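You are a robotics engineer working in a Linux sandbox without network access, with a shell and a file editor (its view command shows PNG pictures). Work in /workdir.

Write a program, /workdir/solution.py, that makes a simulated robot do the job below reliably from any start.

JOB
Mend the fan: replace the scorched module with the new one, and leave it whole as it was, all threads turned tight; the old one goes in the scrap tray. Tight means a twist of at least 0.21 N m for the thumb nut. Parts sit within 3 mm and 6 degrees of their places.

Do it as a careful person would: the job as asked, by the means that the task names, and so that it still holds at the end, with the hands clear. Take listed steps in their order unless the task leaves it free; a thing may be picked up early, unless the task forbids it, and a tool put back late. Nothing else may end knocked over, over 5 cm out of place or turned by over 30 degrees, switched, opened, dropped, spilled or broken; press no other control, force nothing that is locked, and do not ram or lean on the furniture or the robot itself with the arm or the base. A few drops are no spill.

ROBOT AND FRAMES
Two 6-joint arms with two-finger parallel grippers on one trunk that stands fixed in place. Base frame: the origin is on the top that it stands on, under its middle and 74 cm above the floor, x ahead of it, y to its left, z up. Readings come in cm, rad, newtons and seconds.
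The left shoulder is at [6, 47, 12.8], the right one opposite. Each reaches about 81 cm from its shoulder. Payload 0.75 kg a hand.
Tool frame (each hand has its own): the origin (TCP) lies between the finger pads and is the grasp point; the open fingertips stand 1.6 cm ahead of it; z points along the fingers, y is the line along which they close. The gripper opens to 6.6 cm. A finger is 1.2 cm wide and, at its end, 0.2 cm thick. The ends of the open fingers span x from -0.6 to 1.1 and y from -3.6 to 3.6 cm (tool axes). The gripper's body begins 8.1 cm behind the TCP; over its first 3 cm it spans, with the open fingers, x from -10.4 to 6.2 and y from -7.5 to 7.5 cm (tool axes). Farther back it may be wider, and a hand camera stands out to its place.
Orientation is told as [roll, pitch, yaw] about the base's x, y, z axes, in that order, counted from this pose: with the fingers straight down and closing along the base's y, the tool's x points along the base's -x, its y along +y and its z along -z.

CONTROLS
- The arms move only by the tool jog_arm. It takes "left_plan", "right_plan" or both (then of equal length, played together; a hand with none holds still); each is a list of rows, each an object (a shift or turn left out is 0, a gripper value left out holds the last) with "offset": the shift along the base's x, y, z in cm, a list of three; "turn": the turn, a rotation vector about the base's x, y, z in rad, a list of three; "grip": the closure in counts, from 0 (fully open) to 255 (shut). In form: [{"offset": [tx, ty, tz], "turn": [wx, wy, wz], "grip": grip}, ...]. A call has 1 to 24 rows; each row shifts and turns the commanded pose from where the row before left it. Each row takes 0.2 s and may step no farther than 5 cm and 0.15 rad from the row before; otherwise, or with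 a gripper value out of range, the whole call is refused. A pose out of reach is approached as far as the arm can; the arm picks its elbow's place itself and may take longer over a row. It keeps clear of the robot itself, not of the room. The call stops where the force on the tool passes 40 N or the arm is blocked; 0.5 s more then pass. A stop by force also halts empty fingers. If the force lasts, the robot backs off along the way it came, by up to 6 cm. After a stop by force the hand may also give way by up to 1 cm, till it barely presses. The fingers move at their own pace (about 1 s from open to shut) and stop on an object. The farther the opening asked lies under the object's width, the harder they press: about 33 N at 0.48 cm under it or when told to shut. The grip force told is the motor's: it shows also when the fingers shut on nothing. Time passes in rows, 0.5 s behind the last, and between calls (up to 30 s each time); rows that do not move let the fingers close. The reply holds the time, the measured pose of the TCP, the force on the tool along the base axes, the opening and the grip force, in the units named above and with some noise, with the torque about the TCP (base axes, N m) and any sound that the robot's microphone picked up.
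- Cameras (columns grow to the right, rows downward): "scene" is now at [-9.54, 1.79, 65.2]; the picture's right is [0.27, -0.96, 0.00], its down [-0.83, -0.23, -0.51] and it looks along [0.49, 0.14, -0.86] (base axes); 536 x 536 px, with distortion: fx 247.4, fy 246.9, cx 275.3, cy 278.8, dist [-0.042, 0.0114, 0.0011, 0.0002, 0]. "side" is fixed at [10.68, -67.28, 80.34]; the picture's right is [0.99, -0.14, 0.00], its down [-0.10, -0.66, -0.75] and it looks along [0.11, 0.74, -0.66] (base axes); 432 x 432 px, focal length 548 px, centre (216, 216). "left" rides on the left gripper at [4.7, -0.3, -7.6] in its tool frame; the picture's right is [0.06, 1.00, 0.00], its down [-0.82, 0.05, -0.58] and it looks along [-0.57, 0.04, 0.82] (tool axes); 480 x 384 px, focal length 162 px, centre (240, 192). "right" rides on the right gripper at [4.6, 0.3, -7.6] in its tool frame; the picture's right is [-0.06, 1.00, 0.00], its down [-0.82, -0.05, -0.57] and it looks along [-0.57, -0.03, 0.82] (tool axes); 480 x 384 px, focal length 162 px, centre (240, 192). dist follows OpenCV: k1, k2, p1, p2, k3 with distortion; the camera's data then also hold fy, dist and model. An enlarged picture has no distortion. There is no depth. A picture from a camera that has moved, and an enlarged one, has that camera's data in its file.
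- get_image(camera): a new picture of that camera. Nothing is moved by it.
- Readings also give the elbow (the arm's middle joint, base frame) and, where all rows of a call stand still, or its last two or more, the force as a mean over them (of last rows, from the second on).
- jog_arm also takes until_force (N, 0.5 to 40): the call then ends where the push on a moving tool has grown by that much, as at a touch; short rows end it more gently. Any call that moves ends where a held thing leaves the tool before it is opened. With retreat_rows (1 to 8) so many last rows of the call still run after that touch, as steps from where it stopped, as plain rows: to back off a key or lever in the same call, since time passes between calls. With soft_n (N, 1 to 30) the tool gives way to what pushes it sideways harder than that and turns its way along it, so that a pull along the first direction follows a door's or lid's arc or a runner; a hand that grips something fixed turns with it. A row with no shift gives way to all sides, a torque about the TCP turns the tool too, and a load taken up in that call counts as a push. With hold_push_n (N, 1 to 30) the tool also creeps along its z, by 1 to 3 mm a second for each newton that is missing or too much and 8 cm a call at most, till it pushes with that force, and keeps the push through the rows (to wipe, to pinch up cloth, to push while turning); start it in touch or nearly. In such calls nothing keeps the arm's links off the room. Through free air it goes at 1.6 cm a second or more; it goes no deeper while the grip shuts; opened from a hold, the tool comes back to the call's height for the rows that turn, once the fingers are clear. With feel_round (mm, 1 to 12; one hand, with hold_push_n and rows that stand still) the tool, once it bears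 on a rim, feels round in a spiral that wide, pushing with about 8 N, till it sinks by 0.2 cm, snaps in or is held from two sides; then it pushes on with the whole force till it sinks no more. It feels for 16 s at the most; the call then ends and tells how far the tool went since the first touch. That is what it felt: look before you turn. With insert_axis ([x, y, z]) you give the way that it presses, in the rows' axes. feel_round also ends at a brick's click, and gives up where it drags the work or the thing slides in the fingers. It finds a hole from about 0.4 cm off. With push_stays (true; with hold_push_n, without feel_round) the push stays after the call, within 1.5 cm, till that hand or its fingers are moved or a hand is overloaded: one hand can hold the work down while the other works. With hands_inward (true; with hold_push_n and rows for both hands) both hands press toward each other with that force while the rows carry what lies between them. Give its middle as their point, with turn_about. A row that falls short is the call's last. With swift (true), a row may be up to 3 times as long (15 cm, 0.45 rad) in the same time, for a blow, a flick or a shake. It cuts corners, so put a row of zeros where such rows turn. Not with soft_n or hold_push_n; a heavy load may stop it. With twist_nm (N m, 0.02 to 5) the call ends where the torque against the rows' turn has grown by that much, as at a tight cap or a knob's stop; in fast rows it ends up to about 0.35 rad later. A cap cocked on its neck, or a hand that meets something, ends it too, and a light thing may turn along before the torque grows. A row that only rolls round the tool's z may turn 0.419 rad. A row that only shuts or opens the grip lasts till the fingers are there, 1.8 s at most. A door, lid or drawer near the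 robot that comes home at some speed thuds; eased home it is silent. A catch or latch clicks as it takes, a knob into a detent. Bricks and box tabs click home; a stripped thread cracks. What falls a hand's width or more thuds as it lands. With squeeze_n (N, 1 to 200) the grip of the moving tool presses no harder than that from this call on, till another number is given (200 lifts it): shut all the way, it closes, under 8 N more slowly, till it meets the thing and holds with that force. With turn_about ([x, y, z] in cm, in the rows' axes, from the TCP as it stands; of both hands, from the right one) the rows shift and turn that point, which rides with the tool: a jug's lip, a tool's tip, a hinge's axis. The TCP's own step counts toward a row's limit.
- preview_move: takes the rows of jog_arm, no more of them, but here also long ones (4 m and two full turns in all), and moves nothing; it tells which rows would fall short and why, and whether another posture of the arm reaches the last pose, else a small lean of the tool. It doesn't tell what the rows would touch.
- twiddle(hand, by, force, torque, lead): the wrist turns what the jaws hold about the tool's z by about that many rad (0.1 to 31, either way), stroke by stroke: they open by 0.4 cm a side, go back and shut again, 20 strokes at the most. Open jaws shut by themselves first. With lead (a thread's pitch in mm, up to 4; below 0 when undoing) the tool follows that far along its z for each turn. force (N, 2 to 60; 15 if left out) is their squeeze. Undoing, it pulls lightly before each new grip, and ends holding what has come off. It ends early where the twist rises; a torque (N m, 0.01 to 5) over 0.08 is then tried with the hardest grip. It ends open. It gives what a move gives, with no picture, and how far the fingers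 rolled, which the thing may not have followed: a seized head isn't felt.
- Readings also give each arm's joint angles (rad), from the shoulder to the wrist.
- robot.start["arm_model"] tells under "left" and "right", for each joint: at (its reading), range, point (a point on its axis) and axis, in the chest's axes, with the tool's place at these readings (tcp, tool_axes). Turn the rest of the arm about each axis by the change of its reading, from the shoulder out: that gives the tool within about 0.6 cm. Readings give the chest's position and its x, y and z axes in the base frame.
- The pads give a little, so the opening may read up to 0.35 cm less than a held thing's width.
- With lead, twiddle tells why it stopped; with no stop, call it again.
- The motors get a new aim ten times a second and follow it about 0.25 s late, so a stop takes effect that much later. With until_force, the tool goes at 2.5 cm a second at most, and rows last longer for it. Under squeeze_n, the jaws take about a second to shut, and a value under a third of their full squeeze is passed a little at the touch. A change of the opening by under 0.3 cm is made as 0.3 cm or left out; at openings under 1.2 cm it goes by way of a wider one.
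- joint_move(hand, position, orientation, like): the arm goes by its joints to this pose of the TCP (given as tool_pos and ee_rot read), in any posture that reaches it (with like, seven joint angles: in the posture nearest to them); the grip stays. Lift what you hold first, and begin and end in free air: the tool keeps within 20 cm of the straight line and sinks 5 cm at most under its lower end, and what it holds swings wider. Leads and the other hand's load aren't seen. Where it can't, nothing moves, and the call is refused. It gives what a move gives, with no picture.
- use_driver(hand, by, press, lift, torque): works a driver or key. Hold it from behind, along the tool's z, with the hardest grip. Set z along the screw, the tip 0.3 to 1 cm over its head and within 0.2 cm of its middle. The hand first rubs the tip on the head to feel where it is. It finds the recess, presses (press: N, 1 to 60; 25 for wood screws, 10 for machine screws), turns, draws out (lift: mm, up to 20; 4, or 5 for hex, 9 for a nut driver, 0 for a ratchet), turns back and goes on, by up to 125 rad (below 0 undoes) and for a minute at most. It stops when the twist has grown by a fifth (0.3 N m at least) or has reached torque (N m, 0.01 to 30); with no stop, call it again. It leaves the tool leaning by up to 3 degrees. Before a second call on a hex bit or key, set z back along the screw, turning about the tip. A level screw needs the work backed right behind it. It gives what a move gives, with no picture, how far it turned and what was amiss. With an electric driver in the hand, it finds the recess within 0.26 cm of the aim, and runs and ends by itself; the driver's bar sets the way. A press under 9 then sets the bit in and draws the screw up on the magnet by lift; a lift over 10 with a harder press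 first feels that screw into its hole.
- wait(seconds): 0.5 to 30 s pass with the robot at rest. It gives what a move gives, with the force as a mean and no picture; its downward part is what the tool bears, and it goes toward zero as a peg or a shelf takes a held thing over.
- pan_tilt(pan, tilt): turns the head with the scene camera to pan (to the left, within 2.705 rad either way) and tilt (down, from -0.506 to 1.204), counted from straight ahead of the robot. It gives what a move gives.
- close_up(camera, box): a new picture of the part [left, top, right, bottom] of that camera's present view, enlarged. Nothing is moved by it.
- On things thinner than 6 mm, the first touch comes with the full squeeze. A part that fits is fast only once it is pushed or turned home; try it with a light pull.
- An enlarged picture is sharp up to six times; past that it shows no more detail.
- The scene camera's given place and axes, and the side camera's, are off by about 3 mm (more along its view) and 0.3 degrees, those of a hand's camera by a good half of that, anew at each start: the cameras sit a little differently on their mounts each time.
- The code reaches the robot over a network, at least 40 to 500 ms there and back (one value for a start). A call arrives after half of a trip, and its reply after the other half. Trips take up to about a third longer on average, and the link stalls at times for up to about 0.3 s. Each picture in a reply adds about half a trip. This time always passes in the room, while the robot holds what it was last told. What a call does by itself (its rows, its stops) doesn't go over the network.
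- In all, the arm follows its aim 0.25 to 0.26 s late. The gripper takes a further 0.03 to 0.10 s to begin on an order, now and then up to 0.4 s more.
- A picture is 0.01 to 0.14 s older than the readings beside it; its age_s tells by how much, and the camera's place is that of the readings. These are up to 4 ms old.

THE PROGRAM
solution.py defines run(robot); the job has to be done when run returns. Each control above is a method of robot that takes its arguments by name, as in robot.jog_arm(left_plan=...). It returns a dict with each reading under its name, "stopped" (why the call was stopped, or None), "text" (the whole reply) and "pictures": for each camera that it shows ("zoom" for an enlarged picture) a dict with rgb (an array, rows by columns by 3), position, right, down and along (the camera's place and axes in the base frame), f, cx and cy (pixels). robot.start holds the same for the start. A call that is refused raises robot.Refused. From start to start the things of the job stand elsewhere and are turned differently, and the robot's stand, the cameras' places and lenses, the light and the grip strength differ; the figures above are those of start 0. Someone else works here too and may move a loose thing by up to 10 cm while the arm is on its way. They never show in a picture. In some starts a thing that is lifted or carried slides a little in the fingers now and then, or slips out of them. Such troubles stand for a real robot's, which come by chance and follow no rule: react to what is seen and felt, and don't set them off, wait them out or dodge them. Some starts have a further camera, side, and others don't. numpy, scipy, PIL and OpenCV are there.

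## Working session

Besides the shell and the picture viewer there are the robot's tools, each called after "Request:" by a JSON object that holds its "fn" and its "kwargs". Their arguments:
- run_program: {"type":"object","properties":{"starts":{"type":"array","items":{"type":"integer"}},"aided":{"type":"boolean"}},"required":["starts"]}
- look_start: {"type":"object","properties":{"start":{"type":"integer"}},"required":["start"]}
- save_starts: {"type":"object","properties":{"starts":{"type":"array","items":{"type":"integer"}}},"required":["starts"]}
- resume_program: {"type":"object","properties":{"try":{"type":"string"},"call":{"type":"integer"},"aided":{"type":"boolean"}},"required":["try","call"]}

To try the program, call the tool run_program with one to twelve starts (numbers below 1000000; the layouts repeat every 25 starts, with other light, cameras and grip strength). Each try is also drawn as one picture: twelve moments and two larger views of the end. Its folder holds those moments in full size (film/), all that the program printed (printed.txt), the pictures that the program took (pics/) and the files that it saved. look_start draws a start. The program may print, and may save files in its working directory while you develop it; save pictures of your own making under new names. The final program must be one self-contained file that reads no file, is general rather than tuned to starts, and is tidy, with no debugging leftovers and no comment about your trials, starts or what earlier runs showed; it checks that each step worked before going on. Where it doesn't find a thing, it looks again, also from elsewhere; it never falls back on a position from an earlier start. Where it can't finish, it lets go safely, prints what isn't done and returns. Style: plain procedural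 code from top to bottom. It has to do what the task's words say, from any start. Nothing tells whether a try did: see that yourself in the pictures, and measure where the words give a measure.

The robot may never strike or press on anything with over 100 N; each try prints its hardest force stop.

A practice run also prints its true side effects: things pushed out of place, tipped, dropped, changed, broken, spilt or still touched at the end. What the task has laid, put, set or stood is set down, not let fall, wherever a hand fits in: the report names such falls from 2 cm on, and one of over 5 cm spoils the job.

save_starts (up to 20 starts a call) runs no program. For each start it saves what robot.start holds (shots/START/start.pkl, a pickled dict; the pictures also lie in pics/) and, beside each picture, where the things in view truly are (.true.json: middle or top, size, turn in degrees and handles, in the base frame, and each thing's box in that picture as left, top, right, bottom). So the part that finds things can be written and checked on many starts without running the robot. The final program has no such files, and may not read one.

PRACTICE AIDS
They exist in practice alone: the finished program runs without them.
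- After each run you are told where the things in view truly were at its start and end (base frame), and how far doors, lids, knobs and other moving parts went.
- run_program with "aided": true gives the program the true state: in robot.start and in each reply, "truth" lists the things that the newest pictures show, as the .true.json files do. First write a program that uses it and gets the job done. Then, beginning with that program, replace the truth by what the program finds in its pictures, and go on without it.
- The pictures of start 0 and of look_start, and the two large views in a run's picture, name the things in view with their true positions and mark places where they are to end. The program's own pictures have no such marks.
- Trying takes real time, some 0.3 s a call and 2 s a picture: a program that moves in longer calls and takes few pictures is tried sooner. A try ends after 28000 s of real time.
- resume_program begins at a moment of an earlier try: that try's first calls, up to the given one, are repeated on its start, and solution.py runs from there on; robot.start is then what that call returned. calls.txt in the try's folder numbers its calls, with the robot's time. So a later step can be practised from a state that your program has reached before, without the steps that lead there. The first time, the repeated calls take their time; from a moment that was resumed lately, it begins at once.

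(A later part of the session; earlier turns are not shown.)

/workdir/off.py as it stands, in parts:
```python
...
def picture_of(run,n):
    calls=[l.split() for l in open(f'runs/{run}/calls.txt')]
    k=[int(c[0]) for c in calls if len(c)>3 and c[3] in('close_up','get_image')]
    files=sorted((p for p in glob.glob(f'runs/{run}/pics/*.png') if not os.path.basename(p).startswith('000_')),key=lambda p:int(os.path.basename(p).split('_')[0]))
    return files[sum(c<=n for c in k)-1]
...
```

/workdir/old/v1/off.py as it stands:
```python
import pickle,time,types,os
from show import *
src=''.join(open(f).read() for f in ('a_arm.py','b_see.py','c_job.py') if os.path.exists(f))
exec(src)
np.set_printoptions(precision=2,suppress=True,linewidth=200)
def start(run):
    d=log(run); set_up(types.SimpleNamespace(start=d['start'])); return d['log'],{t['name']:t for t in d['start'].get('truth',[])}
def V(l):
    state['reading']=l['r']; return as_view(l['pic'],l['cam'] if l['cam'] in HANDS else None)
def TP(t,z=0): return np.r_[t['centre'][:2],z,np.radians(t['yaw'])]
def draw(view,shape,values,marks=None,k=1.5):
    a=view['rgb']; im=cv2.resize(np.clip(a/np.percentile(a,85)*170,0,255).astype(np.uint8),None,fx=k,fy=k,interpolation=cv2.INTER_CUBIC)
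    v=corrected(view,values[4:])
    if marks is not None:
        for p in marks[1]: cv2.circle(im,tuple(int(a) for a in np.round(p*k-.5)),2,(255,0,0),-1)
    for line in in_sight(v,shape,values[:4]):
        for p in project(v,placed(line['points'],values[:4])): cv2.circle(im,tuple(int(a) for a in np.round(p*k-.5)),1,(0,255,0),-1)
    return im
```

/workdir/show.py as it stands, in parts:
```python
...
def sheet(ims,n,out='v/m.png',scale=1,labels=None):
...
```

```bash
cd /workdir && cat dbg.py tr.sh off.py refit.py; ls runs | tail -30
```

```text
import pickle, time, os, traceback
np.set_printoptions(precision=2, suppress=True, linewidth=200)
TRUTH, FITS, D = {}, [], dict(n=0, depth=0)
OUT = open('trace.txt', 'w'); LOG = open('moves.txt', 'w')
def say(*a):
    print(f"{D['n']:4d} {state['reading']['t']:6.1f}", ' ' * D['depth'], *a, file=OUT, flush=True)
def tru(*names):
    return ' '.join(f"{n.split()[-1] if 'module' not in n else n[:3]}={TRUTH[n].get('centre')}/{TRUTH[n].get('yaw')}" for n in names if n in TRUTH)
ALL = ('stove fan foot', 'stove fan head', 'thumb nut', 'new module', 'scorched module')
_call = call
def call(name, **arguments):
    D['n'] += 1
    reply = _call(name, **arguments)
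    for t in reply.get('truth') or []: TRUTH[t['name']] = t
    if 'left_tool_pos' in reply:
        h = 'right' if 'right_plan' in arguments else 'left'
        rows = arguments.get(h + '_plan', [])
        LOG.write(f"{D['n']} {reply['t']} {name} {len(rows)} d {np.sum([r.get('offset', [0,0,0]) for r in rows], axis=0)} p {read(h,'tool_pos')} q6 {read(h,'joint angles')[6]} F {read(h,'contact_force')} Tz {read(h,'wrist_torque')[2]} w {read(h,'grip_width')}\n"); LOG.flush()
    extra = [l for l in reply.get('text', '').split('\n') if not l.startswith(('left_', 'right_', 'chest', 'head pan', 't:'))]
    if reply.get('stopped'): say('STOP', name, reply['stopped'][:150])
    elif name == 'jog_arm' and 'sound' in reply.get('text', ''): say('SOUND', extra)
    return reply
_play = play
JL = []
def play(hand, rows, **o):
    ok = False
    try:
        r = _play(hand, rows, **o); ok = not r
        return r
    finally:
        q = joints(hand)
        JL.append(dict(n=D['n'], hand=hand, ok=ok, q=q, aim=inverse(hand, *state[hand]['aim']), J=forward(hand, q)[2], F=read(hand, 'contact_force'), T=read(hand, 'wrist_torque'),
                       rows=len(rows), grip='grip' in rows[0], held=state[hand]['held'] and state[hand]['held']['name'], lean=state[hand]['lean'].copy(), t=state['reading']['t']))
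_fit = fit
def fit(view, shape, prior, doubt, *a):
    values, score, share = _fit(view, shape, prior, doubt, *a)
    d = values - prior
    say(f"fit#{len(FITS)} {len(shape['outlines'])} at", values[:3], f"d(mm) {d[:3]*10} dyaw {np.degrees(d[3]):.1f} tilt {np.degrees(values[4:])} sc {score:.2f} sh {share:.2f}")
    v = {k: x for k, x in view.items() if k not in ('rgb', 'grey', 'warm')}
    if v.get('held'): v['held'] = dict(v['held'])
    FITS.append(dict(n=D['n'], view=v, shape=shape, prior=prior.copy(), doubt=doubt, args=a, values=values.copy(), score=score, share=share,
                     mount={h: state[h]['mount'] for h in HANDS}, truth=dict(TRUTH)))
    return values, score, share
def _wrap(name, show=None, enter=True):
    f = globals()[name]
    def g(*a, **k):
        if enter: say('>', name, *[x['name'] for x in a if isinstance(x, dict) and 'name' in x])
        D['depth'] += 1
        try: r = f(*a, **k)
        finally: D['depth'] -= 1
        if show: say('<', name, show(r, *a))
        return r
    globals()[name] = g
def _pose(h): return f"tcp {read(h,'tool_pos')} F {read(h,'contact_force')} Tz {read(h,'wrist_torque')[2]}"
_wrap('find', lambda r, s: f"{s['name']} {s['place']}", False)
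_wrap('free_spot', lambda r, *a: r, False)
_wrap('calibrate', lambda r, h, f: f"wrist {np.degrees(state[h]['wrist_error'])} mount {10*(state[h]['mount'][0]-state[h]['told_mount'][0])} {np.degrees(rotvec(state[h]['mount'][1].T@state[h]['told_mount'][1]))}")
_wrap('lower', lambda r, h, p, *a: f"left {r:.2f} side {10*(read(h,'tool_pos')-p)[:2]} " + _pose(h), False)
_wrap('lift', lambda r, h, p, *a: f"side {10*(read(h,'tool_pos')-p)[:2]} " + _pose(h), False)
_wrap('grasp', lambda r, h, p, *a: f"{p['name']} w {read(h,'grip_width')} " + _pose(h) + ' ' + tru('stove fan foot', 'thumb nut'), False)
_wrap('turn_nut', lambda r, h, n, *a: f"{r} q6 {joints(h)[5]:.2f} seat {n['seat']:.2f} " + _pose(h), False)
_wrap('lies_at', lambda r, *a: r, False)
_wrap('recover', lambda r, *a: tru(*ALL))
for _n in ('take', 'set_down', 'put_on_stud', 'unscrew', 'screw_down', 'shift_fan'): _wrap(_n, lambda r, *a: tru(*ALL))
def print(*a, _p=print, **k):
    _p(*a, **k)
    if not k: say('PRINT', *a)
_run = run
def run(robot):
    try: _run(robot)
    except Exception: print(traceback.format_exc()[-400:])
    say('END', tru(*ALL))
    pickle.dump(FITS, open('fits.pkl', 'wb')); pickle.dump(JL, open('joints.pkl', 'wb'))
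#!/bin/sh
# usage: tr.sh run from_call to_call [grep-out]
awk -v a=$2 -v b=$3 '$1+0>=a && $1+0<=b' runs/$1/trace.txt | grep -v -E "${4:-zzzz}" | sed -E 's/^ *([0-9]+) +[0-9.]+/\1/; s/thumb nut //; s/  */ /g; s/\[ /[/g; s/ \]/]/g; s/, /,/g; s/ d\(mm\)/ d/' | cut -c1-${W:-150}
import pickle,time,types,os,glob
from show import *
exec(''.join(open(f).read() for f in ('a_arm.py','b_see.py','c_job.py')))
np.set_printoptions(precision=2,suppress=True,linewidth=200)
_F={}
def fits(run):
    if run not in _F: _F[run]=pickle.load(open(f'runs/{run}/fits.pkl','rb'))
    return _F[run]
def picture_of(run,n):
    calls=[l.split() for l in open(f'runs/{run}/calls.txt')]
    k=[int(c[0]) for c in calls if len(c)>3 and c[3] in('close_up','get_image')]
    files=sorted((p for p in glob.glob(f'runs/{run}/pics/*.png') if not os.path.basename(p).startswith('000_')),key=lambda p:int(os.path.basename(p).split('_')[0]))
    return files[sum(c<=n for c in k)-1]
def load(run,i):
    f=fits(run)[i]
    rgb=np.array(Image.open(picture_of(run,f['n'])).convert('RGB'))
    for h in HANDS: state[h]={'mount':f['mount'][h]}
    v=as_view(dict(rgb=rgb,f=1,cx=0,cy=0,position=[0,0,0],right=[1,0,0],down=[0,1,0],along=[0,0,1])); v.update(f['view'])
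    for line in f['shape']['outlines']: line['shade']={s:s for s in (DARK,BRIGHT,WARM)}[line['shade']]
    return v,f
def refit(v,f,shape=None): return fit(v,shape or f['shape'],f['prior'],f['doubt'],*f['args'])
def draw(view,shape,values,k=1):
    a=view['rgb']; im=cv2.resize((np.clip(a/np.percentile(a,92),0,1)**.75*235).astype(np.uint8),None,fx=k,fy=k,interpolation=cv2.INTER_CUBIC)
    v=tilted(view,values[4:])
    for line in in_sight(v,shape,values):
        if line['exact']:
            for p in edges_near(v,line,values,.1)[1]: cv2.circle(im,tuple(int(a) for a in np.round(p*k-.5)),2,(255,0,0),-1)
        for p in project(v,placed(line['points'],values)): cv2.circle(im,tuple(int(a) for a in np.round(p*k-.5)),1,(0,255,0),-1)
    return im
def show(items,n=4,again=False,scale=1):
    ims=[];lab=[]
    for run,i in items:
        v,f=load(run,i); x,sc,sh=refit(v,f) if again else (f['values'],f['score'],f['share'])
        ims.append(draw(v,f['shape'],x)); lab.append(f'{run} #{i} sc {sc:.2f} sh {sh:.2f}')
    sheet(ims,n,labels=lab,scale=scale)
if __name__=='__main__':
    import sys
    items=[]
    for a in sys.argv[1:]:
        if '_' in a: run=a.replace('_','_start')
        else: items.append((run,int(a)))
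    show(items,min(4,len(items)),scale=.9)
import sys
from off import *
from multiprocessing import Pool
LEAN=float(os.environ.get('LEAN',0))
def one(a):
    v,f=load(*a); t=time.process_time()
    if LEAN and f['doubt'][0]>1 and f['doubt'][4]<LEAN and len(f['shape']['outlines'])>1: f=dict(f,doubt=np.r_[f['doubt'][:4],LEAN,LEAN])
    x,sc,sh=refit(v,f)
    tr=f['truth'].get('stove fan foot'); e=np.r_[x[:2]-tr['centre'][:2],x[2]] if tr else np.ones(3)*9
    return a,f['score'],f['share'],sc,sh,(x-f['values']),time.process_time()-t,len(f['shape']['outlines']),e,x
if __name__=='__main__':
    runs=[os.path.basename(p) for a in sys.argv[1:] for p in sorted(glob.glob(f'runs/{a}')) if os.path.exists(p+'/fits.pkl')]
    items=[(r,i) for r in runs for i in range(len(fits(r)))]
    R=Pool(os.cpu_count()).map(one,items)
    for a,s0,h0,sc,sh,d,t,n,e,x in R:
        if os.environ.get('ALL') and np.abs(e).max()<3 and a[1]<36: print(a[0][-3:],a[1],n,f'{sc:.2f} {sh:.2f}',e*10,np.degrees(x[4:]))
        elif not os.environ.get('ALL') and (sh<0.62 or sh<h0-0.1): print(a,n,f'{s0:.2f} {h0:.2f} -> {sc:.2f} {sh:.2f}',d[:3]*10,f'{np.degrees(d[3]):.1f}')
    print(len(R),'mean share',np.mean([r[2] for r in R]),'->',np.mean([r[4] for r in R]),'time',np.mean([r[6] for r in R]))
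008_start0
009_start0
010_start0
011_start0
012_start0
013_start0
014_start0
015_start0
015_start1
015_start11
015_start12
015_start15
015_start16
015_start19
015_start2
015_start22
015_start23
015_start3
015_start5
016_start0
016_start16
017_start0
017_start16
017_start2
017_start7
018_start0
018_start16
018_start4
018_start7
019_start0
```

```bash
cd /workdir && W=170 ./tr.sh 018_start16 0 100000 | sed -n 1,140p
```

```text
3 < find fan [10.6 23.9 0. 3.31]
6 < find new module [-0.12 13.7 0. 2.35]
9 < find scrap tray [33. 25.7 0. 0.31]
9 > calibrate fan
13 fit#0 2 at [0.02 -0.31 -0.04] d [0.16 -3.06 -0.44] dyaw 0.1 tilt [0. 0.] sc 0.88 sh 1.00
20 fit#1 4 at [9.7 23.6 -0.01] d [-8.96 -3. -0.12] dyaw 7.6 tilt [2.71 -2.88] sc 0.95 sh 0.88
29 fit#2 4 at [9.57 23.56 -0.03] d [-1.32 -0.39 -0.22] dyaw 0.2 tilt [2.28 -3.3] sc 0.98 sh 0.88
37 fit#3 4 at [9.71 23.46 0.14] d [1.39 -1.06 1.74] dyaw 0.0 tilt [0.09 -0.12] sc 0.99 sh 0.94
45 fit#4 4 at [9.78 23.5 0.14] d [0.72 0.49 -0.04] dyaw 0.0 tilt [0.25 -0.01] sc 0.85 sh 0.80
50 fit#5 4 at [9.79 23.55 0.13] d [0.03 0.46 -0.04] dyaw -0.2 tilt [0.31 0.31] sc 0.98 sh 0.90
50 < calibrate wrist [-3.51 1.83 0.36] mount [0.44 2.38 -0.59] [-0.19 0.18 0.]
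55 < free_spot [28.38 37.78 0. -0.39]
55 > unscrew thumb nut
61 fit#6 4 at [9.72 23.54 0.13] d [-0.66 -0.08 -0.03] dyaw -0.1 tilt [0.01 -0.12] sc 0.94 sh 0.87
68 fit#7 4 at [9.79 23.56 0.17] d [0.7 0.22 0.4] dyaw 0.1 tilt [0.02 -0.17] sc 0.89 sh 0.87
71 < grasp w 3.0 tcp [9.82 23.5 13.44] F [-1.7 5.7 0.7] Tz 0.0 foot=[11.0,24.0,6.1]/-165.0 nut=[11.0,24.0,12.0]/-165.0
78 < turn_nut False q6 2.63 seat 11.34 tcp [9.82 23.05 13.34] F [-1.2 1.8 0.7] Tz 0.0
88 fit#8 4 at [9.86 23.1 0.17] d [0.67 -4.69 0.03] dyaw 1.5 tilt [-0.05 -0.13] sc 0.90 sh 0.93
95 < grasp w 2.96 tcp [9.89 23.11 13.37] F [0.2 2.7 1.4] Tz 0.02 foot=[11.0,23.6,6.1]/-163.0 nut=[11.0,23.6,12.1]/144.0
98 < turn_nut False q6 2.66 seat 11.42 tcp [9.81 23.16 13.42] F [-0.5 4.3 -2.6] Tz 0.01
108 fit#9 4 at [9.83 23.23 0.19] d [-0.34 1.3 0.14] dyaw -0.7 tilt [0.02 -0.19] sc 0.83 sh 0.91
115 < grasp w 2.92 tcp [9.84 23.13 13.54] F [0. -1.1 6.] Tz -0.02 foot=[11.0,23.7,6.1]/-164.0 nut=[11.0,23.7,12.2]/93.0
118 < turn_nut False q6 2.62 seat 11.51 tcp [9.69 23.13 13.56] F [-0.8 1.9 -2.7] Tz 0.02
124 fit#10 4 at [9.68 23.26 0.17] d [-1.42 0.34 -0.17] dyaw 0.6 tilt [0. -0.16] sc 0.83 sh 0.91
128 < grasp w 2.96 tcp [9.68 23.29 13.72] F [-1.8 3.2 -0.3] Tz -0.04 foot=[10.9,23.7,6.1]/-163.0 nut=[10.9,23.7,12.3]/41.0
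131 < turn_nut False q6 2.66 seat 11.59 tcp [9.73 23.18 13.74] F [-2.4 3.6 -0.3] Tz 0.01
141 fit#11 4 at [9.7 23.17 0.18] d [0.21 -0.94 0.08] dyaw 0.4 tilt [0.02 -0.14] sc 0.91 sh 0.91
148 < grasp w 2.96 tcp [9.77 23.17 14.05] F [1.8 -6.5 2.3] Tz 0.0 foot=[11.0,23.7,6.1]/-163.0 nut=[11.0,23.7,12.3]/-12.0
151 < turn_nut False q6 2.65 seat 11.68 tcp [9.74 23.11 14.04] F [0.2 2.7 1.4] Tz -0.02
157 fit#12 4 at [9.78 23.12 0.15] d [0.8 -0.41 -0.26] dyaw 0.6 tilt [0.02 -0.16] sc 0.89 sh 0.92
164 < grasp w 2.92 tcp [9.8 23.06 13.78] F [-0.2 1.9 2.8] Tz 0.0 foot=[11.0,23.6,6.1]/-162.0 nut=[11.0,23.6,12.4]/-62.0
167 < turn_nut False q6 2.64 seat 11.76 tcp [9.7 23.04 13.8] F [-1.2 1.3 -1.7] Tz 0.01
176 fit#13 4 at [9.76 23.15 0.19] d [-0.24 0.23 0.4] dyaw 1.0 tilt [0.03 -0.22] sc 0.86 sh 0.92
183 < grasp w 2.89 tcp [9.73 23.11 13.93] F [-1.2 3.5 4.] Tz 0.01 foot=[10.9,23.6,6.1]/-161.0 nut=[10.9,23.6,12.5]/-111.0
186 < turn_nut False q6 2.65 seat 11.85 tcp [9.73 23.07 13.96] F [-2.6 2.3 -0.3] Tz -0.02
193 fit#14 4 at [9.74 23.1 0.19] d [-0.22 -0.51 0.03] dyaw 0.1 tilt [0.04 -0.2] sc 0.86 sh 0.91
199 < grasp w 3.0 tcp [9.7 23.11 14.22] F [2.3 -5.8 -0.4] Tz 0.05 foot=[10.9,23.6,6.1]/-161.0 nut=[10.9,23.6,12.6]/-165.0
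202 < turn_nut False q6 2.63 seat 11.87 tcp [9.75 23.19 14.25] F [-0.4 1.2 1.5] Tz -0.04
206 < lift side [-1.1 0.3] tcp [9.64 23.22 15.45] F [-0.4 -1.4 -6.6] Tz -0.01
207 fit#15 3 at [9.7 23.09 0.14] d [-0.38 -0.02 -0.51] dyaw -0.1 tilt [0.01 0.01] sc 0.98 sh 0.98
207 < unscrew foot=[10.9,23.6,6.1]/-161.0 head=[10.4,25.3,9.0]/-161.0 nut=[10.9,23.6,13.8]/144.0 new=[0.0,13.7,1.7]/-135.0 sco=[10.9,23.6,6.5]/-161.0
207 > set_down
213 fit#16 1 at [-0.01 -0.02 -2.3] d [-0.12 -0.18 -2.01] dyaw -0.0 tilt [0. -0.24] sc 1.00 sh 0.94
216 < lower left -0.00 side [0.09 0.23] tcp [28.41 37.81 3.3] F [0.9 -0.7 4.7] Tz -0.07
222 < lower left 1.32 side [1.49 0.33] tcp [28.55 37.82 2.42] F [1.7 0.4 4.8] Tz -0.07
226 < lift side [-0.21 0.13] tcp [28.38 37.8 5.82] F [1.7 0.1 -7.3] Tz 0.07
227 fit#17 1 at [28.5 37.65 0.09] d [1.16 -1.28 0.28] dyaw -0.0 tilt [0. 0.] sc 1.00 sh 1.00
227 < lies_at True
227 < set_down foot=[10.9,23.6,6.1]/-161.0 head=[10.4,25.3,9.0]/-161.0 nut=[28.7,38.1,0.8]/47.0 new=[0.0,13.7,1.7]/-135.0 sco=[10.9,23.6,6.5]/-161.0
232 < free_spot [28.36 54.55 0. 0.33]
232 > take fan head
237 fit#18 3 at [9.66 23.17 0.13] d [-0.75 0.77 -0.61] dyaw -0.0 tilt [0.21 -0.13] sc 0.76 sh 0.76
240 fit#19 3 at [9.71 23.15 0.16] d [0.5 -0.18 0.26] dyaw 0.0 tilt [0.32 -0.03] sc 0.97 sh 0.87
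243 fit#20 3 at [9.75 23.24 0.25] d [0.39 0.83 0.9] dyaw 0.6 tilt [0.68 0.14] sc 0.82 sh 0.79
245 < grasp fan head w 5.37 tcp [9.74 23.28 11.08] F [2.2 -6.7 1.4] Tz 0.02 foot=[10.9,23.6,6.1]/-161.0 nut=[28.7,38.1,0.8]/47.0
258 < lift side [0.58 0.12] tcp [9.81 23.25 17.26] F [0.6 -1.5 -7.7] Tz -0.01
258 < take foot=[11.0,23.6,6.1]/-161.0 head=[10.5,25.2,15.2]/-160.0 nut=[28.7,38.1,0.8]/47.0 new=[0.0,13.7,1.7]/-135.0 sco=[11.0,23.6,6.5]/-161.0
258 > set_down
264 fit#21 2 at [0.08 -0.03 -4.12] d [0.82 -0.3 -1.21] dyaw -0.4 tilt [-0.01 0.33] sc 0.99 sh 1.00
267 < lower left 0.04 side [0.92 0.79] tcp [28.45 54.54 5.16] F [1.6 -1.1 2.7] Tz -0.08
273 < lower left 1.28 side [0.52 -0.01] tcp [28.41 54.46 4.2] F [2.7 1.3 6.9] Tz -0.06
277 < lift side [-0.38 0.39] tcp [28.32 54.5 7.68] F [0.5 0.4 -6.2] Tz -0.01
278 fit#22 2 at [28.42 54.45 0.1] d [0.64 -0.97 0.57] dyaw -0.5 tilt [0.01 -0.] sc 1.00 sh 1.00
278 < lies_at True
278 < set_down foot=[11.0,23.6,6.1]/-161.0 head=[28.7,52.9,2.2]/16.0 nut=[28.7,38.1,0.8]/47.0 new=[0.0,13.7,1.7]/-135.0 sco=[11.0,23.6,6.5]/-161.0
278 > take scorched module
285 fit#23 2 at [9.77 23.06 0.21] d [0.17 -1.79 -0.38] dyaw -0.4 tilt [-0.24 -0.04] sc 0.91 sh 0.93
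287 fit#24 2 at [9.86 23.11 0.22] d [0.89 0.48 0.12] dyaw 0.1 tilt [-0.33 0.16] sc 0.88 sh 0.91
294 fit#25 2 at [9.91 23.13 0.22] d [0.48 0.21 -0.02] dyaw -0.0 tilt [-0.43 0.33] sc 0.85 sh 0.94
301 < grasp scorched module w 4.29 tcp [9.9 23.13 7.67] F [-2. 4.9 0.6] Tz 0.05 foot=[11.0,23.6,6.1]/-161.0 nut=[28.7,38.1,0.8]/47.0
315 < lift side [-0.16 -0.08] tcp [9.89 23.12 14.56] F [-0.2 1.1 -5.8] Tz -0.01
315 < take foot=[11.2,23.7,6.1]/-161.0 head=[28.7,52.9,2.2]/16.0 nut=[28.7,38.1,0.8]/47.0 new=[0.0,13.7,1.7]/-135.0 sco=[11.2,23.6,13.4]/-160.0
320 fit#26 1 at [-0.12 0. -1.31] d [-1.21 0.03 -0.63] dyaw 0.3 tilt [-0. 1.81] sc 0.61 sh 1.00
321 fit#27 2 at [33.22 25.36 0.23] d [2.18 -3.37 2.33] dyaw 3.1 tilt [-0. -0.] sc 0.79 sh 0.96
321 > set_down
324 fit#28 1 at [-0.13 -0.05 -1.28] d [-0.08 -0.53 0.37] dyaw 0.0 tilt [-0. 1.21] sc 0.79 sh 0.98
328 < lower left -0.00 side [0.9 -0.29] tcp [33.4 25.23 3.21] F [-5.3 5.5 -0.3] Tz 0.06
335 < lower left 1.11 side [1. 0.01] tcp [33.41 25.26 2.12] F [0. 1.3 6.6] Tz -0.13
339 < lift side [-0.8 0.11] tcp [33.23 25.27 5.69] F [1. -0.1 -6.8] Tz 0.01
340 fit#29 1 at [32.66 25.04 0.68] d [-5.61 -3.25 1.82] dyaw 0.0 tilt [0.01 0.] sc 0.81 sh 0.85
340 < lies_at True
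340 < set_down foot=[11.2,23.7,6.1]/-161.0 head=[28.7,52.9,2.2]/16.0 nut=[28.7,38.1,0.8]/47.0 new=[0.0,13.7,1.7]/-135.0 sco=[33.0,25.4,0.7]/-71.0
340 > take new module
346 fit#30 2 at [-1.2 13.47 0.24] d [-10.78 -2.27 2.37] dyaw 2.4 tilt [0.1 0.2] sc 0.97 sh 1.00
348 fit#31 2 at [-1.23 13.54 0.26] d [-0.22 0.69 0.25] dyaw -0.0 tilt [0.13 0.18] sc 0.97 sh 1.00
351 fit#32 2 at [-1.08 13.48 0.2] d [1.44 -0.59 -0.59] dyaw 0.0 tilt [0.16 0.22] sc 0.96 sh 1.00
358 fit#33 2 at [-0.96 13.46 0.17] d [1.23 -0.26 -0.33] dyaw 0.0 tilt [0.26 0.36] sc 0.94 sh 1.00
365 < grasp new module w 4.29 tcp [-1.08 13.58 2.88] F [-1. -10.4 -0.6] Tz -0.01 foot=[11.2,23.7,6.1]/-161.0 nut=[28.7,38.1,0.8]/47.0
368 < lift side [-0.52 0.22] tcp [-1.01 13.48 4.37] F [0. -1. -8.] Tz -0.08
368 < take foot=[11.2,23.7,6.1]/-161.0 head=[28.7,52.9,2.2]/16.0 nut=[28.7,38.1,0.8]/47.0 new=[0.1,13.6,3.2]/-135.0 sco=[33.0,25.4,0.7]/-71.0
368 > put_on_stud
374 fit#34 1 at [0.08 -0.03 -1.29] d [0.78 -0.26 -0.43] dyaw 0.1 tilt [-0. 0.69] sc 0.95 sh 1.00
375 fit#35 1 at [9.97 23.2 0.13] d [0.62 0.69 -0.93] dyaw -0.2 tilt [-0. 0.01] sc 1.00 sh 1.00
382 fit#36 1 at [0.08 -0.03 -1.3] d [0.02 -0.02 -0.06] dyaw -0.0 tilt [-0.01 0.74] sc 0.95 sh 1.00
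383 fit#37 1 at [10.01 23.19 0.16] d [0.39 -0.06 0.29] dyaw 0.0 tilt [-0. 0.01] sc 1.00 sh 0.99
396 < lower left -0.01 side [0.29 -0.13] tcp [10.12 23.18 12.85] F [2.6 -2. 3.5] Tz 0.01
405 < lower left 0.01 side [0.29 -0.03] tcp [10.12 23.19 9.27] F [-0.5 -0.1 4.3] Tz 0.03
415 < lower left 0.60 side [0.19 -0.73] tcp [10.11 23.12 7.76] F [-0.4 2.8 5.8] Tz -0.15
419 < lift side [0.1 0.3] tcp [10.02 23.24 10.27] F [-0.1 -1.7 -6.5] Tz 0.06
420 fit#38 1 at [9.86 23.08 6.43] d [-1.43 -1.15 0.72] dyaw -0.5 tilt [-0.01 0.03] sc 0.95 sh 0.83
420 < lies_at True
420 < put_on_stud foot=[11.0,23.5,6.1]/-161.0 head=[28.7,52.9,2.2]/16.0 nut=[28.7,38.1,0.8]/47.0 new=[11.0,23.5,6.5]/108.0 sco=[33.0,25.4,0.7]/-71.0
420 > take fan head
427 fit#39 2 at [28.46 54.36 0.08] d [1.03 -1.84 0.43] dyaw -0.5 tilt [0.11 -0.02] sc 1.00 sh 1.00
430 fit#40 2 at [27.91 54.32 -0.15] d [-5.49 -0.4 -2.33] dyaw -2.6 tilt [-0. -0.01] sc -0.03 sh 0.14
433 fit#41 2 at [30.52 58.37 -0.02] d [20.56 40.03 -1.05] dyaw -11.4 tilt [-0. -0.01] sc 0.42 sh 0.16
438 < find fan head [32.91 52.19 0. 2.16]
443 fit#42 2 at [31.95 55.16 -0.] d [-9.66 29.7 -0.03] dyaw -7.0 tilt [-0.01 -0.] sc 0.71 sh 0.31
449 < find fan head [32.91 52.19 0. 2.16]
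454 fit#43 2 at [33.98 51.94 -0.] d [10.72 -2.5 -0.04] dyaw 2.6 tilt [-0. -0.] sc 0.11 sh 0.23
460 < find fan head [32.91 52.19 0. 2.16]
465 fit#44 2 at [32.34 55.15 -0.54] d [-5.72 29.56 -5.4] dyaw -23.5 tilt [0.08 0.02] sc 0.59 sh 0.26
471 < find fan head [32.91 52.19 0. 2.16]
476 fit#45 2 at [32.23 55.16 -0.56] d [-6.86 29.7 -5.55] dyaw -22.3 tilt [0.04 0.] sc 0.55 sh 0.20
482 < find fan head [32.91 52.19 0. 2.16]
487 fit#46 2 at [32.06 55.25 0.16] d [-8.54 30.59 1.65] dyaw -8.7 tilt [0. 0.01] sc 0.71 sh 0.30
493 < find fan head [32.91 52.19 0. 2.16]
498 fit#47 2 at [33.78 51.63 -0.11] d [8.72 -5.54 -1.13] dyaw -4.2 tilt [-0.01 0.01] sc 0.15 sh 0.20
504 < find fan head [32.91 52.19 0. 2.16]
510 fit#48 2 at [32.21 55.12 -0.95] d [-7.03 29.28 -9.46] dyaw -24.3 tilt [0.08 0.01] sc 0.66 sh 0.23
516 < find fan head [32.91 52.19 0. 2.16]
516 PRINT Trying again: the hand does not come into line with the fan head
516 > recover fan head
517 < lift side [0. 0.] tcp [29.97 43.15 30.88] F [2.8 0.7 0.6] Tz -0.09
517 < recover foot=[11.0,23.5,6.1]/-161.0 head=[36.1,58.2,2.2]/22.0 nut=[28.7,38.1,0.8]/47.0 new=[11.0,23.5,6.5]/108.0 sco=[33.0,25.4,0.7]/-71.0
517 > take fan head
523 fit#49 2 at [32.47 55.26 -0.16] d [-4.47 30.69 -1.56] dyaw -23.2 tilt [0.01 0.] sc 0.51 sh 0.19
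529 < find fan head [32.91 52.19 0. 2.16]
534 fit#50 2 at [31.85 55.06 -0.19] d [-10.66 28.72 -1.92] dyaw -6.0 tilt [-0.01 0.] sc 0.70 sh 0.31
540 < find fan head [32.91 52.19 0. 2.16]
545 fit#51 2 at [31.85 55.15 -0.28] d [-10.6 29.58 -2.81] dyaw -8.3 tilt [0.03 -0.] sc 0.70 sh 0.35
551 < find fan head [32.91 52.19 0. 2.16]
556 fit#52 2 at [31.8 55.08 -0.3] d [-11.13 28.87 -2.99] dyaw -6.5 tilt [0. -0.02] sc 0.70 sh 0.36
562 < find fan head [32.91 52.19 0. 2.16]
566 fit#53 2 at [31.87 55.15 -0.19] d [-10.39 29.61 -1.95] dyaw -7.0 tilt [0.03 0.01] sc 0.72 sh 0.34
572 < find fan head [32.99 52.19 0. 2.16]
576 fit#54 2 at [31.97 55.15 0.13] d [-10.21 29.56 1.35] dyaw -6.0 tilt [-0.04 0.] sc 0.72 sh 0.31
582 < find fan head [32.94 52.24 0. 2.16]
587 fit#55 2 at [31.91 55.1 -0.08] d [-10.29 28.65 -0.8] dyaw -6.8 tilt [0. -0.] sc 0.72 sh 0.30
593 < find fan head [32.89 52.24 0. 2.16]
```

```bash
cd /workdir && ls runs/018_start16 runs/018_start16/film; cat runs/018_start16/printed.txt; ls runs/018_start16/*.png
```

```text
runs/018_start16:
calls.txt
film
film.png
fits.pkl
joints.pkl
moves.txt
pics
printed.txt
solution.py
trace.txt

runs/018_start16/film:
00_0s.png
01_151s.png
02_358s.png
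03_761s.png
04_1100s.png
05_1327s.png
06_1443s.png
07_1615s.png
08_1865s.png
09_1982s.png
10_2119s.png
11_2407s.png
Trying again: the hand does not come into line with the fan head
Trying again: the hand does not come into line with the fan head
Trying again: the hand does not come into line with the fan head
Trying again: the hand does not come into line with the fan head
Trying again: the hand does not come into line with the fan
runs/018_start16/film.png
```

```bash
cd /workdir && cat show.py && python - <<'E'
from off import *
r='018_start16'
ims=[np.array(Image.open(picture_of(r,n)).convert('RGB')) for n in (430,433,437,438,443,454)]
sheet(ims,3,labels=['430','433','437','438','443','454'],scale=.9)
E
```

```text
import sys,pickle,numpy as np
from PIL import Image,ImageDraw
def sheet(ims,n,out='v/m.png',scale=1,labels=None):
    ims=[Image.fromarray(i) if isinstance(i,np.ndarray) else i for i in ims]
    ims=[i.resize((int(i.width*scale),int(i.height*scale)),Image.LANCZOS) for i in ims]
    w=max(i.width for i in ims);h=max(i.height for i in ims)
    M=Image.new('RGB',(w*n,h*((len(ims)+n-1)//n)))
    for k,i in enumerate(ims):
        if labels: ImageDraw.Draw(i).text((3,3),str(labels[k]),fill=(255,0,255))
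        M.paste(i,(k%n*w,k//n*h))
    M.save(out)
def log(run): return pickle.load(open(f'runs/{run}/log.pkl','rb'))
```

View /workdir/v/m.png

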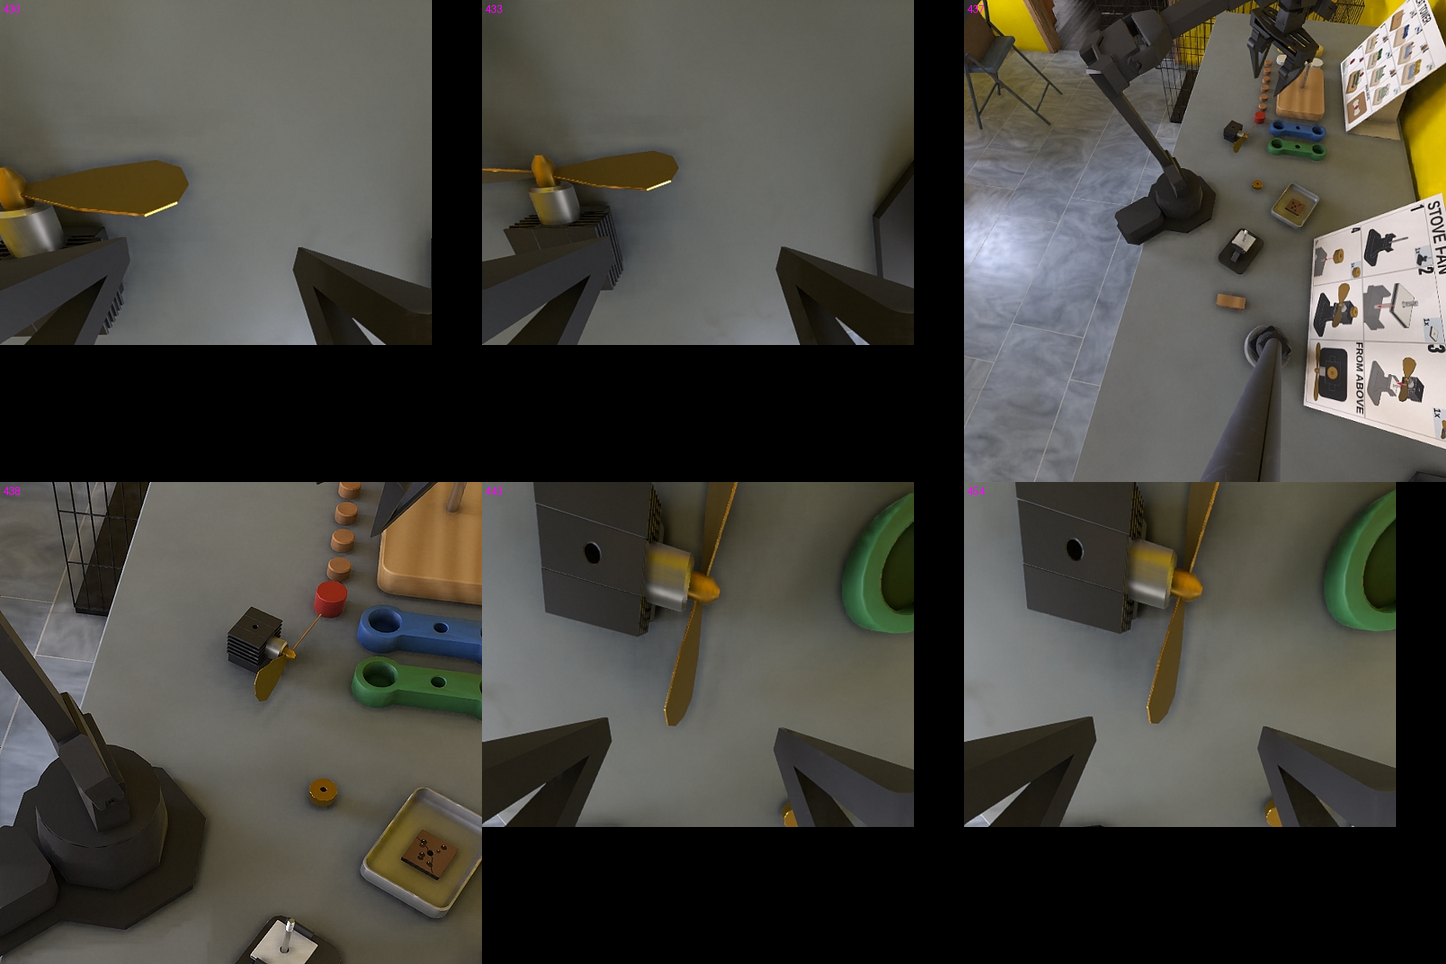

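```bash
cd /workdir && W=150 ./tr.sh 018_start7 0 100000 | sed -n '/take fan head/,$p' | awk '$1>=440 && $1<=720' | head -70; python off.py 018_7 47 49 51 53
```

```text
447 < lower left 0.01 side [0.05 -0.53] tcp [23.24 6.09 9.28] F [0.3 -2.1 3.9] Tz -0.04
455 < lower left 0.80 side [0.15 -0.33] tcp [23.25 6.11 7.97] F [0.7 -1.9 3.7] Tz -0.01
459 < lift side [-0.7 0.8] tcp [23.13 6.17 10.58] F [0.5 -0.6 -5.3] Tz 0.04
460 fit#40 1 at [23.19 6.09 6.49] d [0.13 1.22 1.44] dyaw 0.0 tilt [-0. 0.01] sc 0.94 sh 0.97
460 < lies_at True
460 < put_on_stud foot=[23.4,6.4,6.1]/-158.0 head=[0.1,23.3,2.2]/-95.0 nut=[15.5,22.5,0.8]/-11.0 new=[23.4,6.3,6.5]/-68.0 sco=[26.8,35.9,0.7]/132.0
460 > take fan head
465 fit#41 2 at [1.58 22.78 0.14] d [0.25 -1.71 0.75] dyaw -0.3 tilt [-0.08 -0.02] sc 0.97 sh 1.00
467 fit#42 2 at [1.64 22.78 0.17] d [0.55 -0.01 0.25] dyaw 0.0 tilt [0.03 -0.05] sc 0.96 sh 1.00
474 fit#43 2 at [1.61 22.81 0.14] d [-0.23 0.31 -0.24] dyaw 0.0 tilt [0.02 -0.06] sc 0.93 sh 1.00
481 < grasp fan head w 5.34 tcp [1.7 22.88 4.08] F [1. 4.6 2.] Tz 0.07 foot=[23.4,6.4,6.1]/-158.0 nut=[15.5,22.5,0.8]/-11.0
484 < lift side [-0.43 -0.21] tcp [1.57 22.79 5.59] F [-0.5 -1. -8.9] Tz -0.05
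484 < take foot=[23.4,6.4,6.1]/-158.0 head=[0.0,23.3,3.8]/-95.0 nut=[15.5,22.5,0.8]/-11.0 new=[23.4,6.3,6.5]/-68.0 sco=[26.8,35.9,0.7]/132.0
484 > put_on_stud
486 STOP jog_arm stopped in row 9 (left hand): the held thing left the tool; the commanded pose is now the measured one
486 PRINT Trying again: stopped in row 9 (left hand): the held thing left the tool; the commanded pose is now the measured one
486 > recover fan head
487 < lift side [0. 0.] tcp [10.44 16.23 18.46] F [-0.3 3. -2.5] Tz -0.03
492 < find fan head [7.69 19.91 0. -1.98]
492 < recover foot=[23.4,6.4,6.1]/-158.0 head=[6.1,20.9,2.2]/-112.0 nut=[15.5,22.5,0.8]/-11.0 new=[23.4,6.3,6.5]/-68.0 sco=[26.8,35.9,0.7]/132.0
492 > take fan head
497 fit#44 2 at [7.58 19.98 0.15] d [-1.07 0.78 1.49] dyaw -4.5 tilt [0. -0.03] sc 0.97 sh 1.00
499 fit#45 2 at [7.54 19.95 0.15] d [-0.46 -0.31 0.06] dyaw 0.0 tilt [0.01 0.01] sc 0.95 sh 0.97
506 fit#46 2 at [7.62 19.88 0.11] d [0.78 -0.71 -0.46] dyaw -0.1 tilt [0.01 -0.06] sc 0.93 sh 0.96
513 < grasp fan head w 5.34 tcp [7.7 19.89 4.1] F [-0.5 4.7 0.5] Tz 0.02 foot=[23.4,6.4,6.1]/-158.0 nut=[15.5,22.5,0.8]/-11.0
516 < lift side [1.15 -0.01] tcp [7.73 19.88 5.61] F [-0.3 0.4 -8.8] Tz 0.04
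516 < take foot=[23.4,6.4,6.1]/-158.0 head=[6.1,20.9,2.2]/-112.0 nut=[15.5,22.5,0.8]/-11.0 new=[23.4,6.3,6.5]/-68.0 sco=[26.8,35.9,0.7]/132.0
516 > put_on_stud
521 fit#47 2 at [0.15 -0. -3.86] d [1.49 -0. 1.42] dyaw -1.5 tilt [-0.01 0.25] sc 0.62 sh 0.37
522 fit#48 2 at [23.26 6.22 0.11] d [0.86 2.57 -0.36] dyaw 0.2 tilt [-0. -0.] sc 1.00 sh 1.00
527 fit#49 2 at [-0.01 0.2 -4.64] d [-0.13 1.95 -6.38] dyaw 0.1 tilt [0.01 0.83] sc 0.67 sh 0.41
528 fit#50 2 at [23.18 6.44 0.11] d [-0.83 2.21 0.06] dyaw -0.1 tilt [0. -0.] sc 1.00 sh 1.00
537 < lower left 1.31 side [0.19 -0.02] tcp [23.2 6.44 16.82] F [-3.3 5. -3.9] Tz -0.03
537 < lift side [0.19 -0.02] tcp [23.2 6.44 16.82] F [-3.3 5. -3.9] Tz -0.03
538 fit#51 2 at [-0.01 0.22 -4.47] d [-0.09 2.17 -4.7] dyaw -0.7 tilt [0. 0.39] sc 0.64 sh 0.32
539 fit#52 2 at [23.12 6.61 0.12] d [-0.64 1.72 0.05] dyaw -0.1 tilt [0. -0.] sc 1.00 sh 1.00
552 < lower left 0.02 side [0.58 0.19] tcp [23.26 6.78 15.54] F [1. -2.7 1.5] Tz -0.02
560 < lower left -0.09 side [-0.12 0.09] tcp [23.19 6.77 12.43] F [1. -2.5 1.9] Tz 0.0
563 < lower left 1.98 side [0.18 -0.81] tcp [23.22 6.68 12.4] F [2.6 -4.9 7.4] Tz -0.02
575 < lift side [-0.42 0.49] tcp [23.16 6.81 16.82] F [-0.4 0.5 -7.7] Tz 0.0
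580 fit#53 2 at [1.71 0.49 -4.91] d [17.11 4.95 -9.09] dyaw 1.5 tilt [-0.04 -0.09] sc 0.61 sh 0.33
581 fit#54 2 at [23.08 6.74 0.14] d [-0.41 1.26 0.21] dyaw 0.6 tilt [0. -0.] sc 1.00 sh 1.00
597 < lower left -0.04 side [-0.51 -0.17] tcp [22.94 6.87 15.5] F [0.6 -2.2 1.9] Tz -0.02
604 < lower left -0.01 side [-0.21 0.33] tcp [22.97 6.92 12.53] F [0.3 -4. 1.7] Tz 0.03
608 < lower left 1.94 side [-0.11 -0.97] tcp [22.98 6.79 12.38] F [2.1 -5.8 7.9] Tz 0.0
621 < lift side [0.39 0.33] tcp [23.03 6.92 17.11] F [-3.3 7.6 -7.5] Tz 0.0
627 fit#55 2 at [0.3 -0.12 -4.8] d [3.01 -1.15 -8.03] dyaw 1.4 tilt [0.01 1.36] sc 0.72 sh 0.40
628 fit#56 2 at [22.98 6.92 0.11] d [-0.97 1.75 -0.26] dyaw 0.5 tilt [0. -0.] sc 1.00 sh 1.00
640 < lower left 0.01 side [0.72 0.15] tcp [22.88 6.93 15.52] F [0.8 -2.6 1.4] Tz 0.0
648 < lower left -0.11 side [-0.08 0.05] tcp [22.8 6.92 12.4] F [-0.6 -0.8 2.4] Tz -0.02
651 < lower left 1.96 side [0.12 -0.45] tcp [22.82 6.87 12.37] F [3.5 -9.3 2.] Tz -0.03
663 < lift side [0.02 -0.45] tcp [22.81 6.87 16.88] F [-0.1 0. -8.] Tz 0.05
668 fit#57 2 at [-0.22 0.18 -5.28] d [-2.24 1.76 -12.84] dyaw 1.6 tilt [-0.01 -1.36] sc 0.92 sh 0.67
669 fit#58 2 at [22.79 7.14 0.17] d [-1.84 2.24 0.58] dyaw 0.0 tilt [-0.01 0.02] sc 1.00 sh 1.00
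680 < lower left 0.95 side [0.7 -0.4] tcp [22.67 6.69 17.8] F [-1.8 3.7 2.3] Tz 0.0
683 < lift side [0.7 -0.7] tcp [22.67 6.66 18.16] F [4.8 -13.8 0.] Tz -0.02
687 fit#59 2 at [-0.18 0.02 -5.44] d [0.46 -1.61 -1.58] dyaw -1.4 tilt [-0.02 -1.16] sc 0.94 sh 0.95
688 fit#60 2 at [22.88 7.05 0.14] d [0.81 -0.91 -0.35] dyaw -0.3 tilt [-0. -0.] sc 1.00 sh 1.00
701 < lower left 0.05 side [-0.07 -1.17] tcp [22.99 6.61 17.03] F [5.9 -14.6 0.2] Tz 0.0
710 < lower left -0.23 side [-0.07 0.93] tcp [22.99 6.82 13.75] F [1.4 -4.2 1.9] Tz 0.03
717 < lower left 0.78 side [-0.37 -0.17] tcp [22.96 6.71 12.66] F [-1.4 7.4 -2.9] Tz -0.08
```

View /workdir/v/m.png

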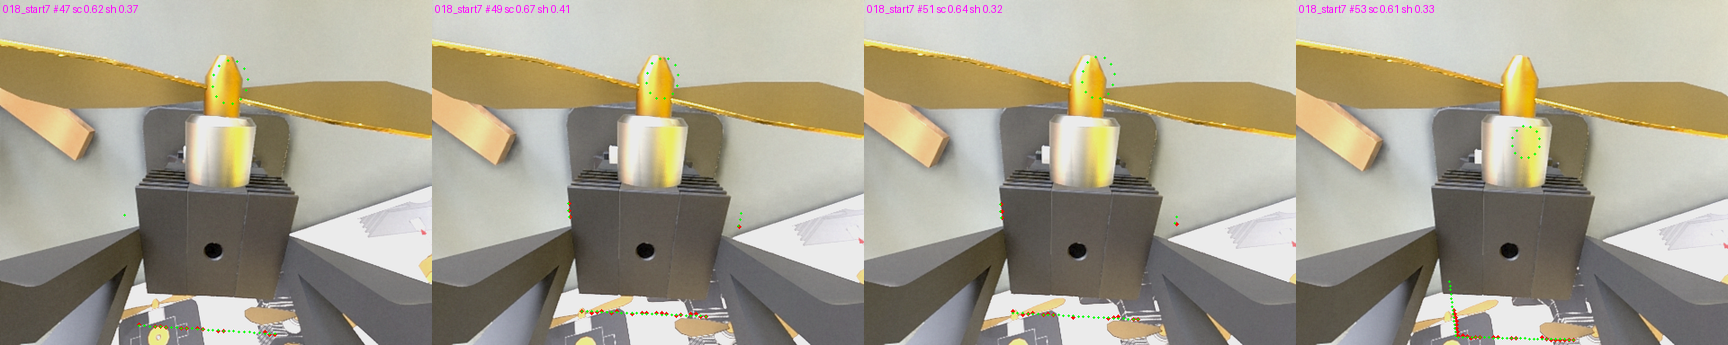

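```bash
cd /workdir && W=150 ./tr.sh 018_start16 0 100000 | grep -A24 -B8 'fit#92 ' | cut -c1-140; python off.py 018_16 93 94 96 98
```

```text
934 fit#89 1 at [28.58 37.78 0.14] d [0.54 0.7 0.25] dyaw -0.0 tilt [0.07 0.03] sc 1.00 sh 0.94
938 < grasp w 3.0 tcp [28.55 37.69 2.35] F [0.5 0. -0.4] Tz 0.06 foot=[10.9,23.4,6.1]/-161.0 nut=[28.7,38.1,0.8]/47.0
941 < lift side [-0.66 0.27] tcp [28.51 37.81 3.82] F [0.9 -0.8 -7.6] Tz 0.03
941 < take foot=[10.9,23.4,6.1]/-161.0 head=[10.4,25.1,9.0]/-162.0 nut=[28.7,38.2,2.3]/48.0 new=[10.9,23.4,6.5]/108.0 sco=[33.0,25.4,0.7]/-7
941 > put_on_stud
946 fit#90 1 at [0. -0.02 -2.23] d [0.02 -0.18 -1.31] dyaw -0.0 tilt [0. -0.13] sc 1.00 sh 0.89
947 fit#91 3 at [9.66 22.96 0.17] d [-0.64 -0.64 0.37] dyaw 0.4 tilt [0.02 -0.08] sc 0.66 sh 0.61
952 < find fan [10.43 23.32 0. 3.38]
956 fit#92 1 at [-0.01 -0.02 -2.23] d [-0.16 0.02 0.04] dyaw 0.0 tilt [0.01 0.15] sc 1.00 sh 0.89
957 fit#93 3 at [9.67 22.9 0.24] d [-7.57 -4.17 2.38] dyaw 7.3 tilt [-0.01 0.03] sc 0.82 sh 0.68
959 fit#94 1 at [-0. -0.02 -2.25] d [0.14 -0.05 -0.2] dyaw 0.0 tilt [0.01 0.33] sc 1.00 sh 0.89
960 fit#95 3 at [9.68 22.96 0.17] d [0.12 0.51 -0.7] dyaw -0.2 tilt [0.04 -0.13] sc 0.66 sh 0.74
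965 < find fan [10.44 23.2 0. 3.36]
969 fit#96 1 at [-0.02 -0.01 -2.23] d [-0.16 0.11 0.17] dyaw -0.0 tilt [0.01 0.45] sc 1.00 sh 0.83
970 fit#97 3 at [9.69 22.93 0.19] d [-7.55 -2.78 1.86] dyaw 8.3 tilt [0.01 -0.02] sc 0.74 sh 0.71
972 fit#98 1 at [0.02 -0.02 -2.28] d [0.34 -0.12 -0.46] dyaw -0.0 tilt [0.01 0.43] sc 1.00 sh 0.89
973 fit#99 3 at [9.68 22.95 0.16] d [-0.13 0.24 -0.31] dyaw 0.1 tilt [0.04 -0.1] sc 0.68 sh 0.68
978 < find fan [10.46 23.23 0. 3.36]
982 fit#100 1 at [0. -0.02 -2.26] d [-0.18 0.06 0.13] dyaw -0.0 tilt [0.01 0.61] sc 1.00 sh 0.83
983 fit#101 3 at [9.62 22.88 0.17] d [-8.46 -3.43 1.66] dyaw 8.3 tilt [-0.02 0.06] sc 0.75 sh 0.72
985 fit#102 1 at [0.01 -0.02 -2.28] d [0.08 -0.05 -0.13] dyaw 0.0 tilt [0.02 0.74] sc 1.00 sh 0.89
986 fit#103 3 at [9.67 22.98 0.14] d [0.49 0.95 -0.26] dyaw 0.2 tilt [0.04 -0.11] sc 0.70 sh 0.77
991 < find fan [10.52 23.31 0. 3.36]
995 fit#104 1 at [0. -0.02 -2.28] d [-0.06 0.06 -0.02] dyaw -0.0 tilt [0.02 0.82] sc 1.00 sh 0.83
996 fit#105 3 at [9.73 22.89 0.17] d [-7.9 -4.2 1.73] dyaw 8.1 tilt [0.04 -0.12] sc 0.73 sh 0.71
998 fit#106 1 at [0.01 -0.02 -2.29] d [0.1 -0.06 -0.1] dyaw 0.0 tilt [0.02 0.94] sc 1.00 sh 0.89
999 fit#107 3 at [9.65 22.93 0.15] d [-0.74 0.38 -0.28] dyaw 0.2 tilt [0.03 -0.09] sc 0.69 sh 0.67
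1004 < find fan [10.5 23.31 0. 3.36]
1008 fit#108 1 at [0.01 -0.02 -2.29] d [-0.07 0.06 -0.01] dyaw 0.0 tilt [0.02 1.06] sc 1.00 sh 0.89
1009 fit#109 3 at [10.38 20.19 -0.71] d [-1.18 -31.23 -7.08] dyaw 8.0 tilt [-0. -0.] sc 0.63 sh 0.46
1014 < find fan [10.5 23.19 0. 3.36]
1014 PRINT Trying again: the hand does not come into line with the fan
1014 > recover thumb nut
```

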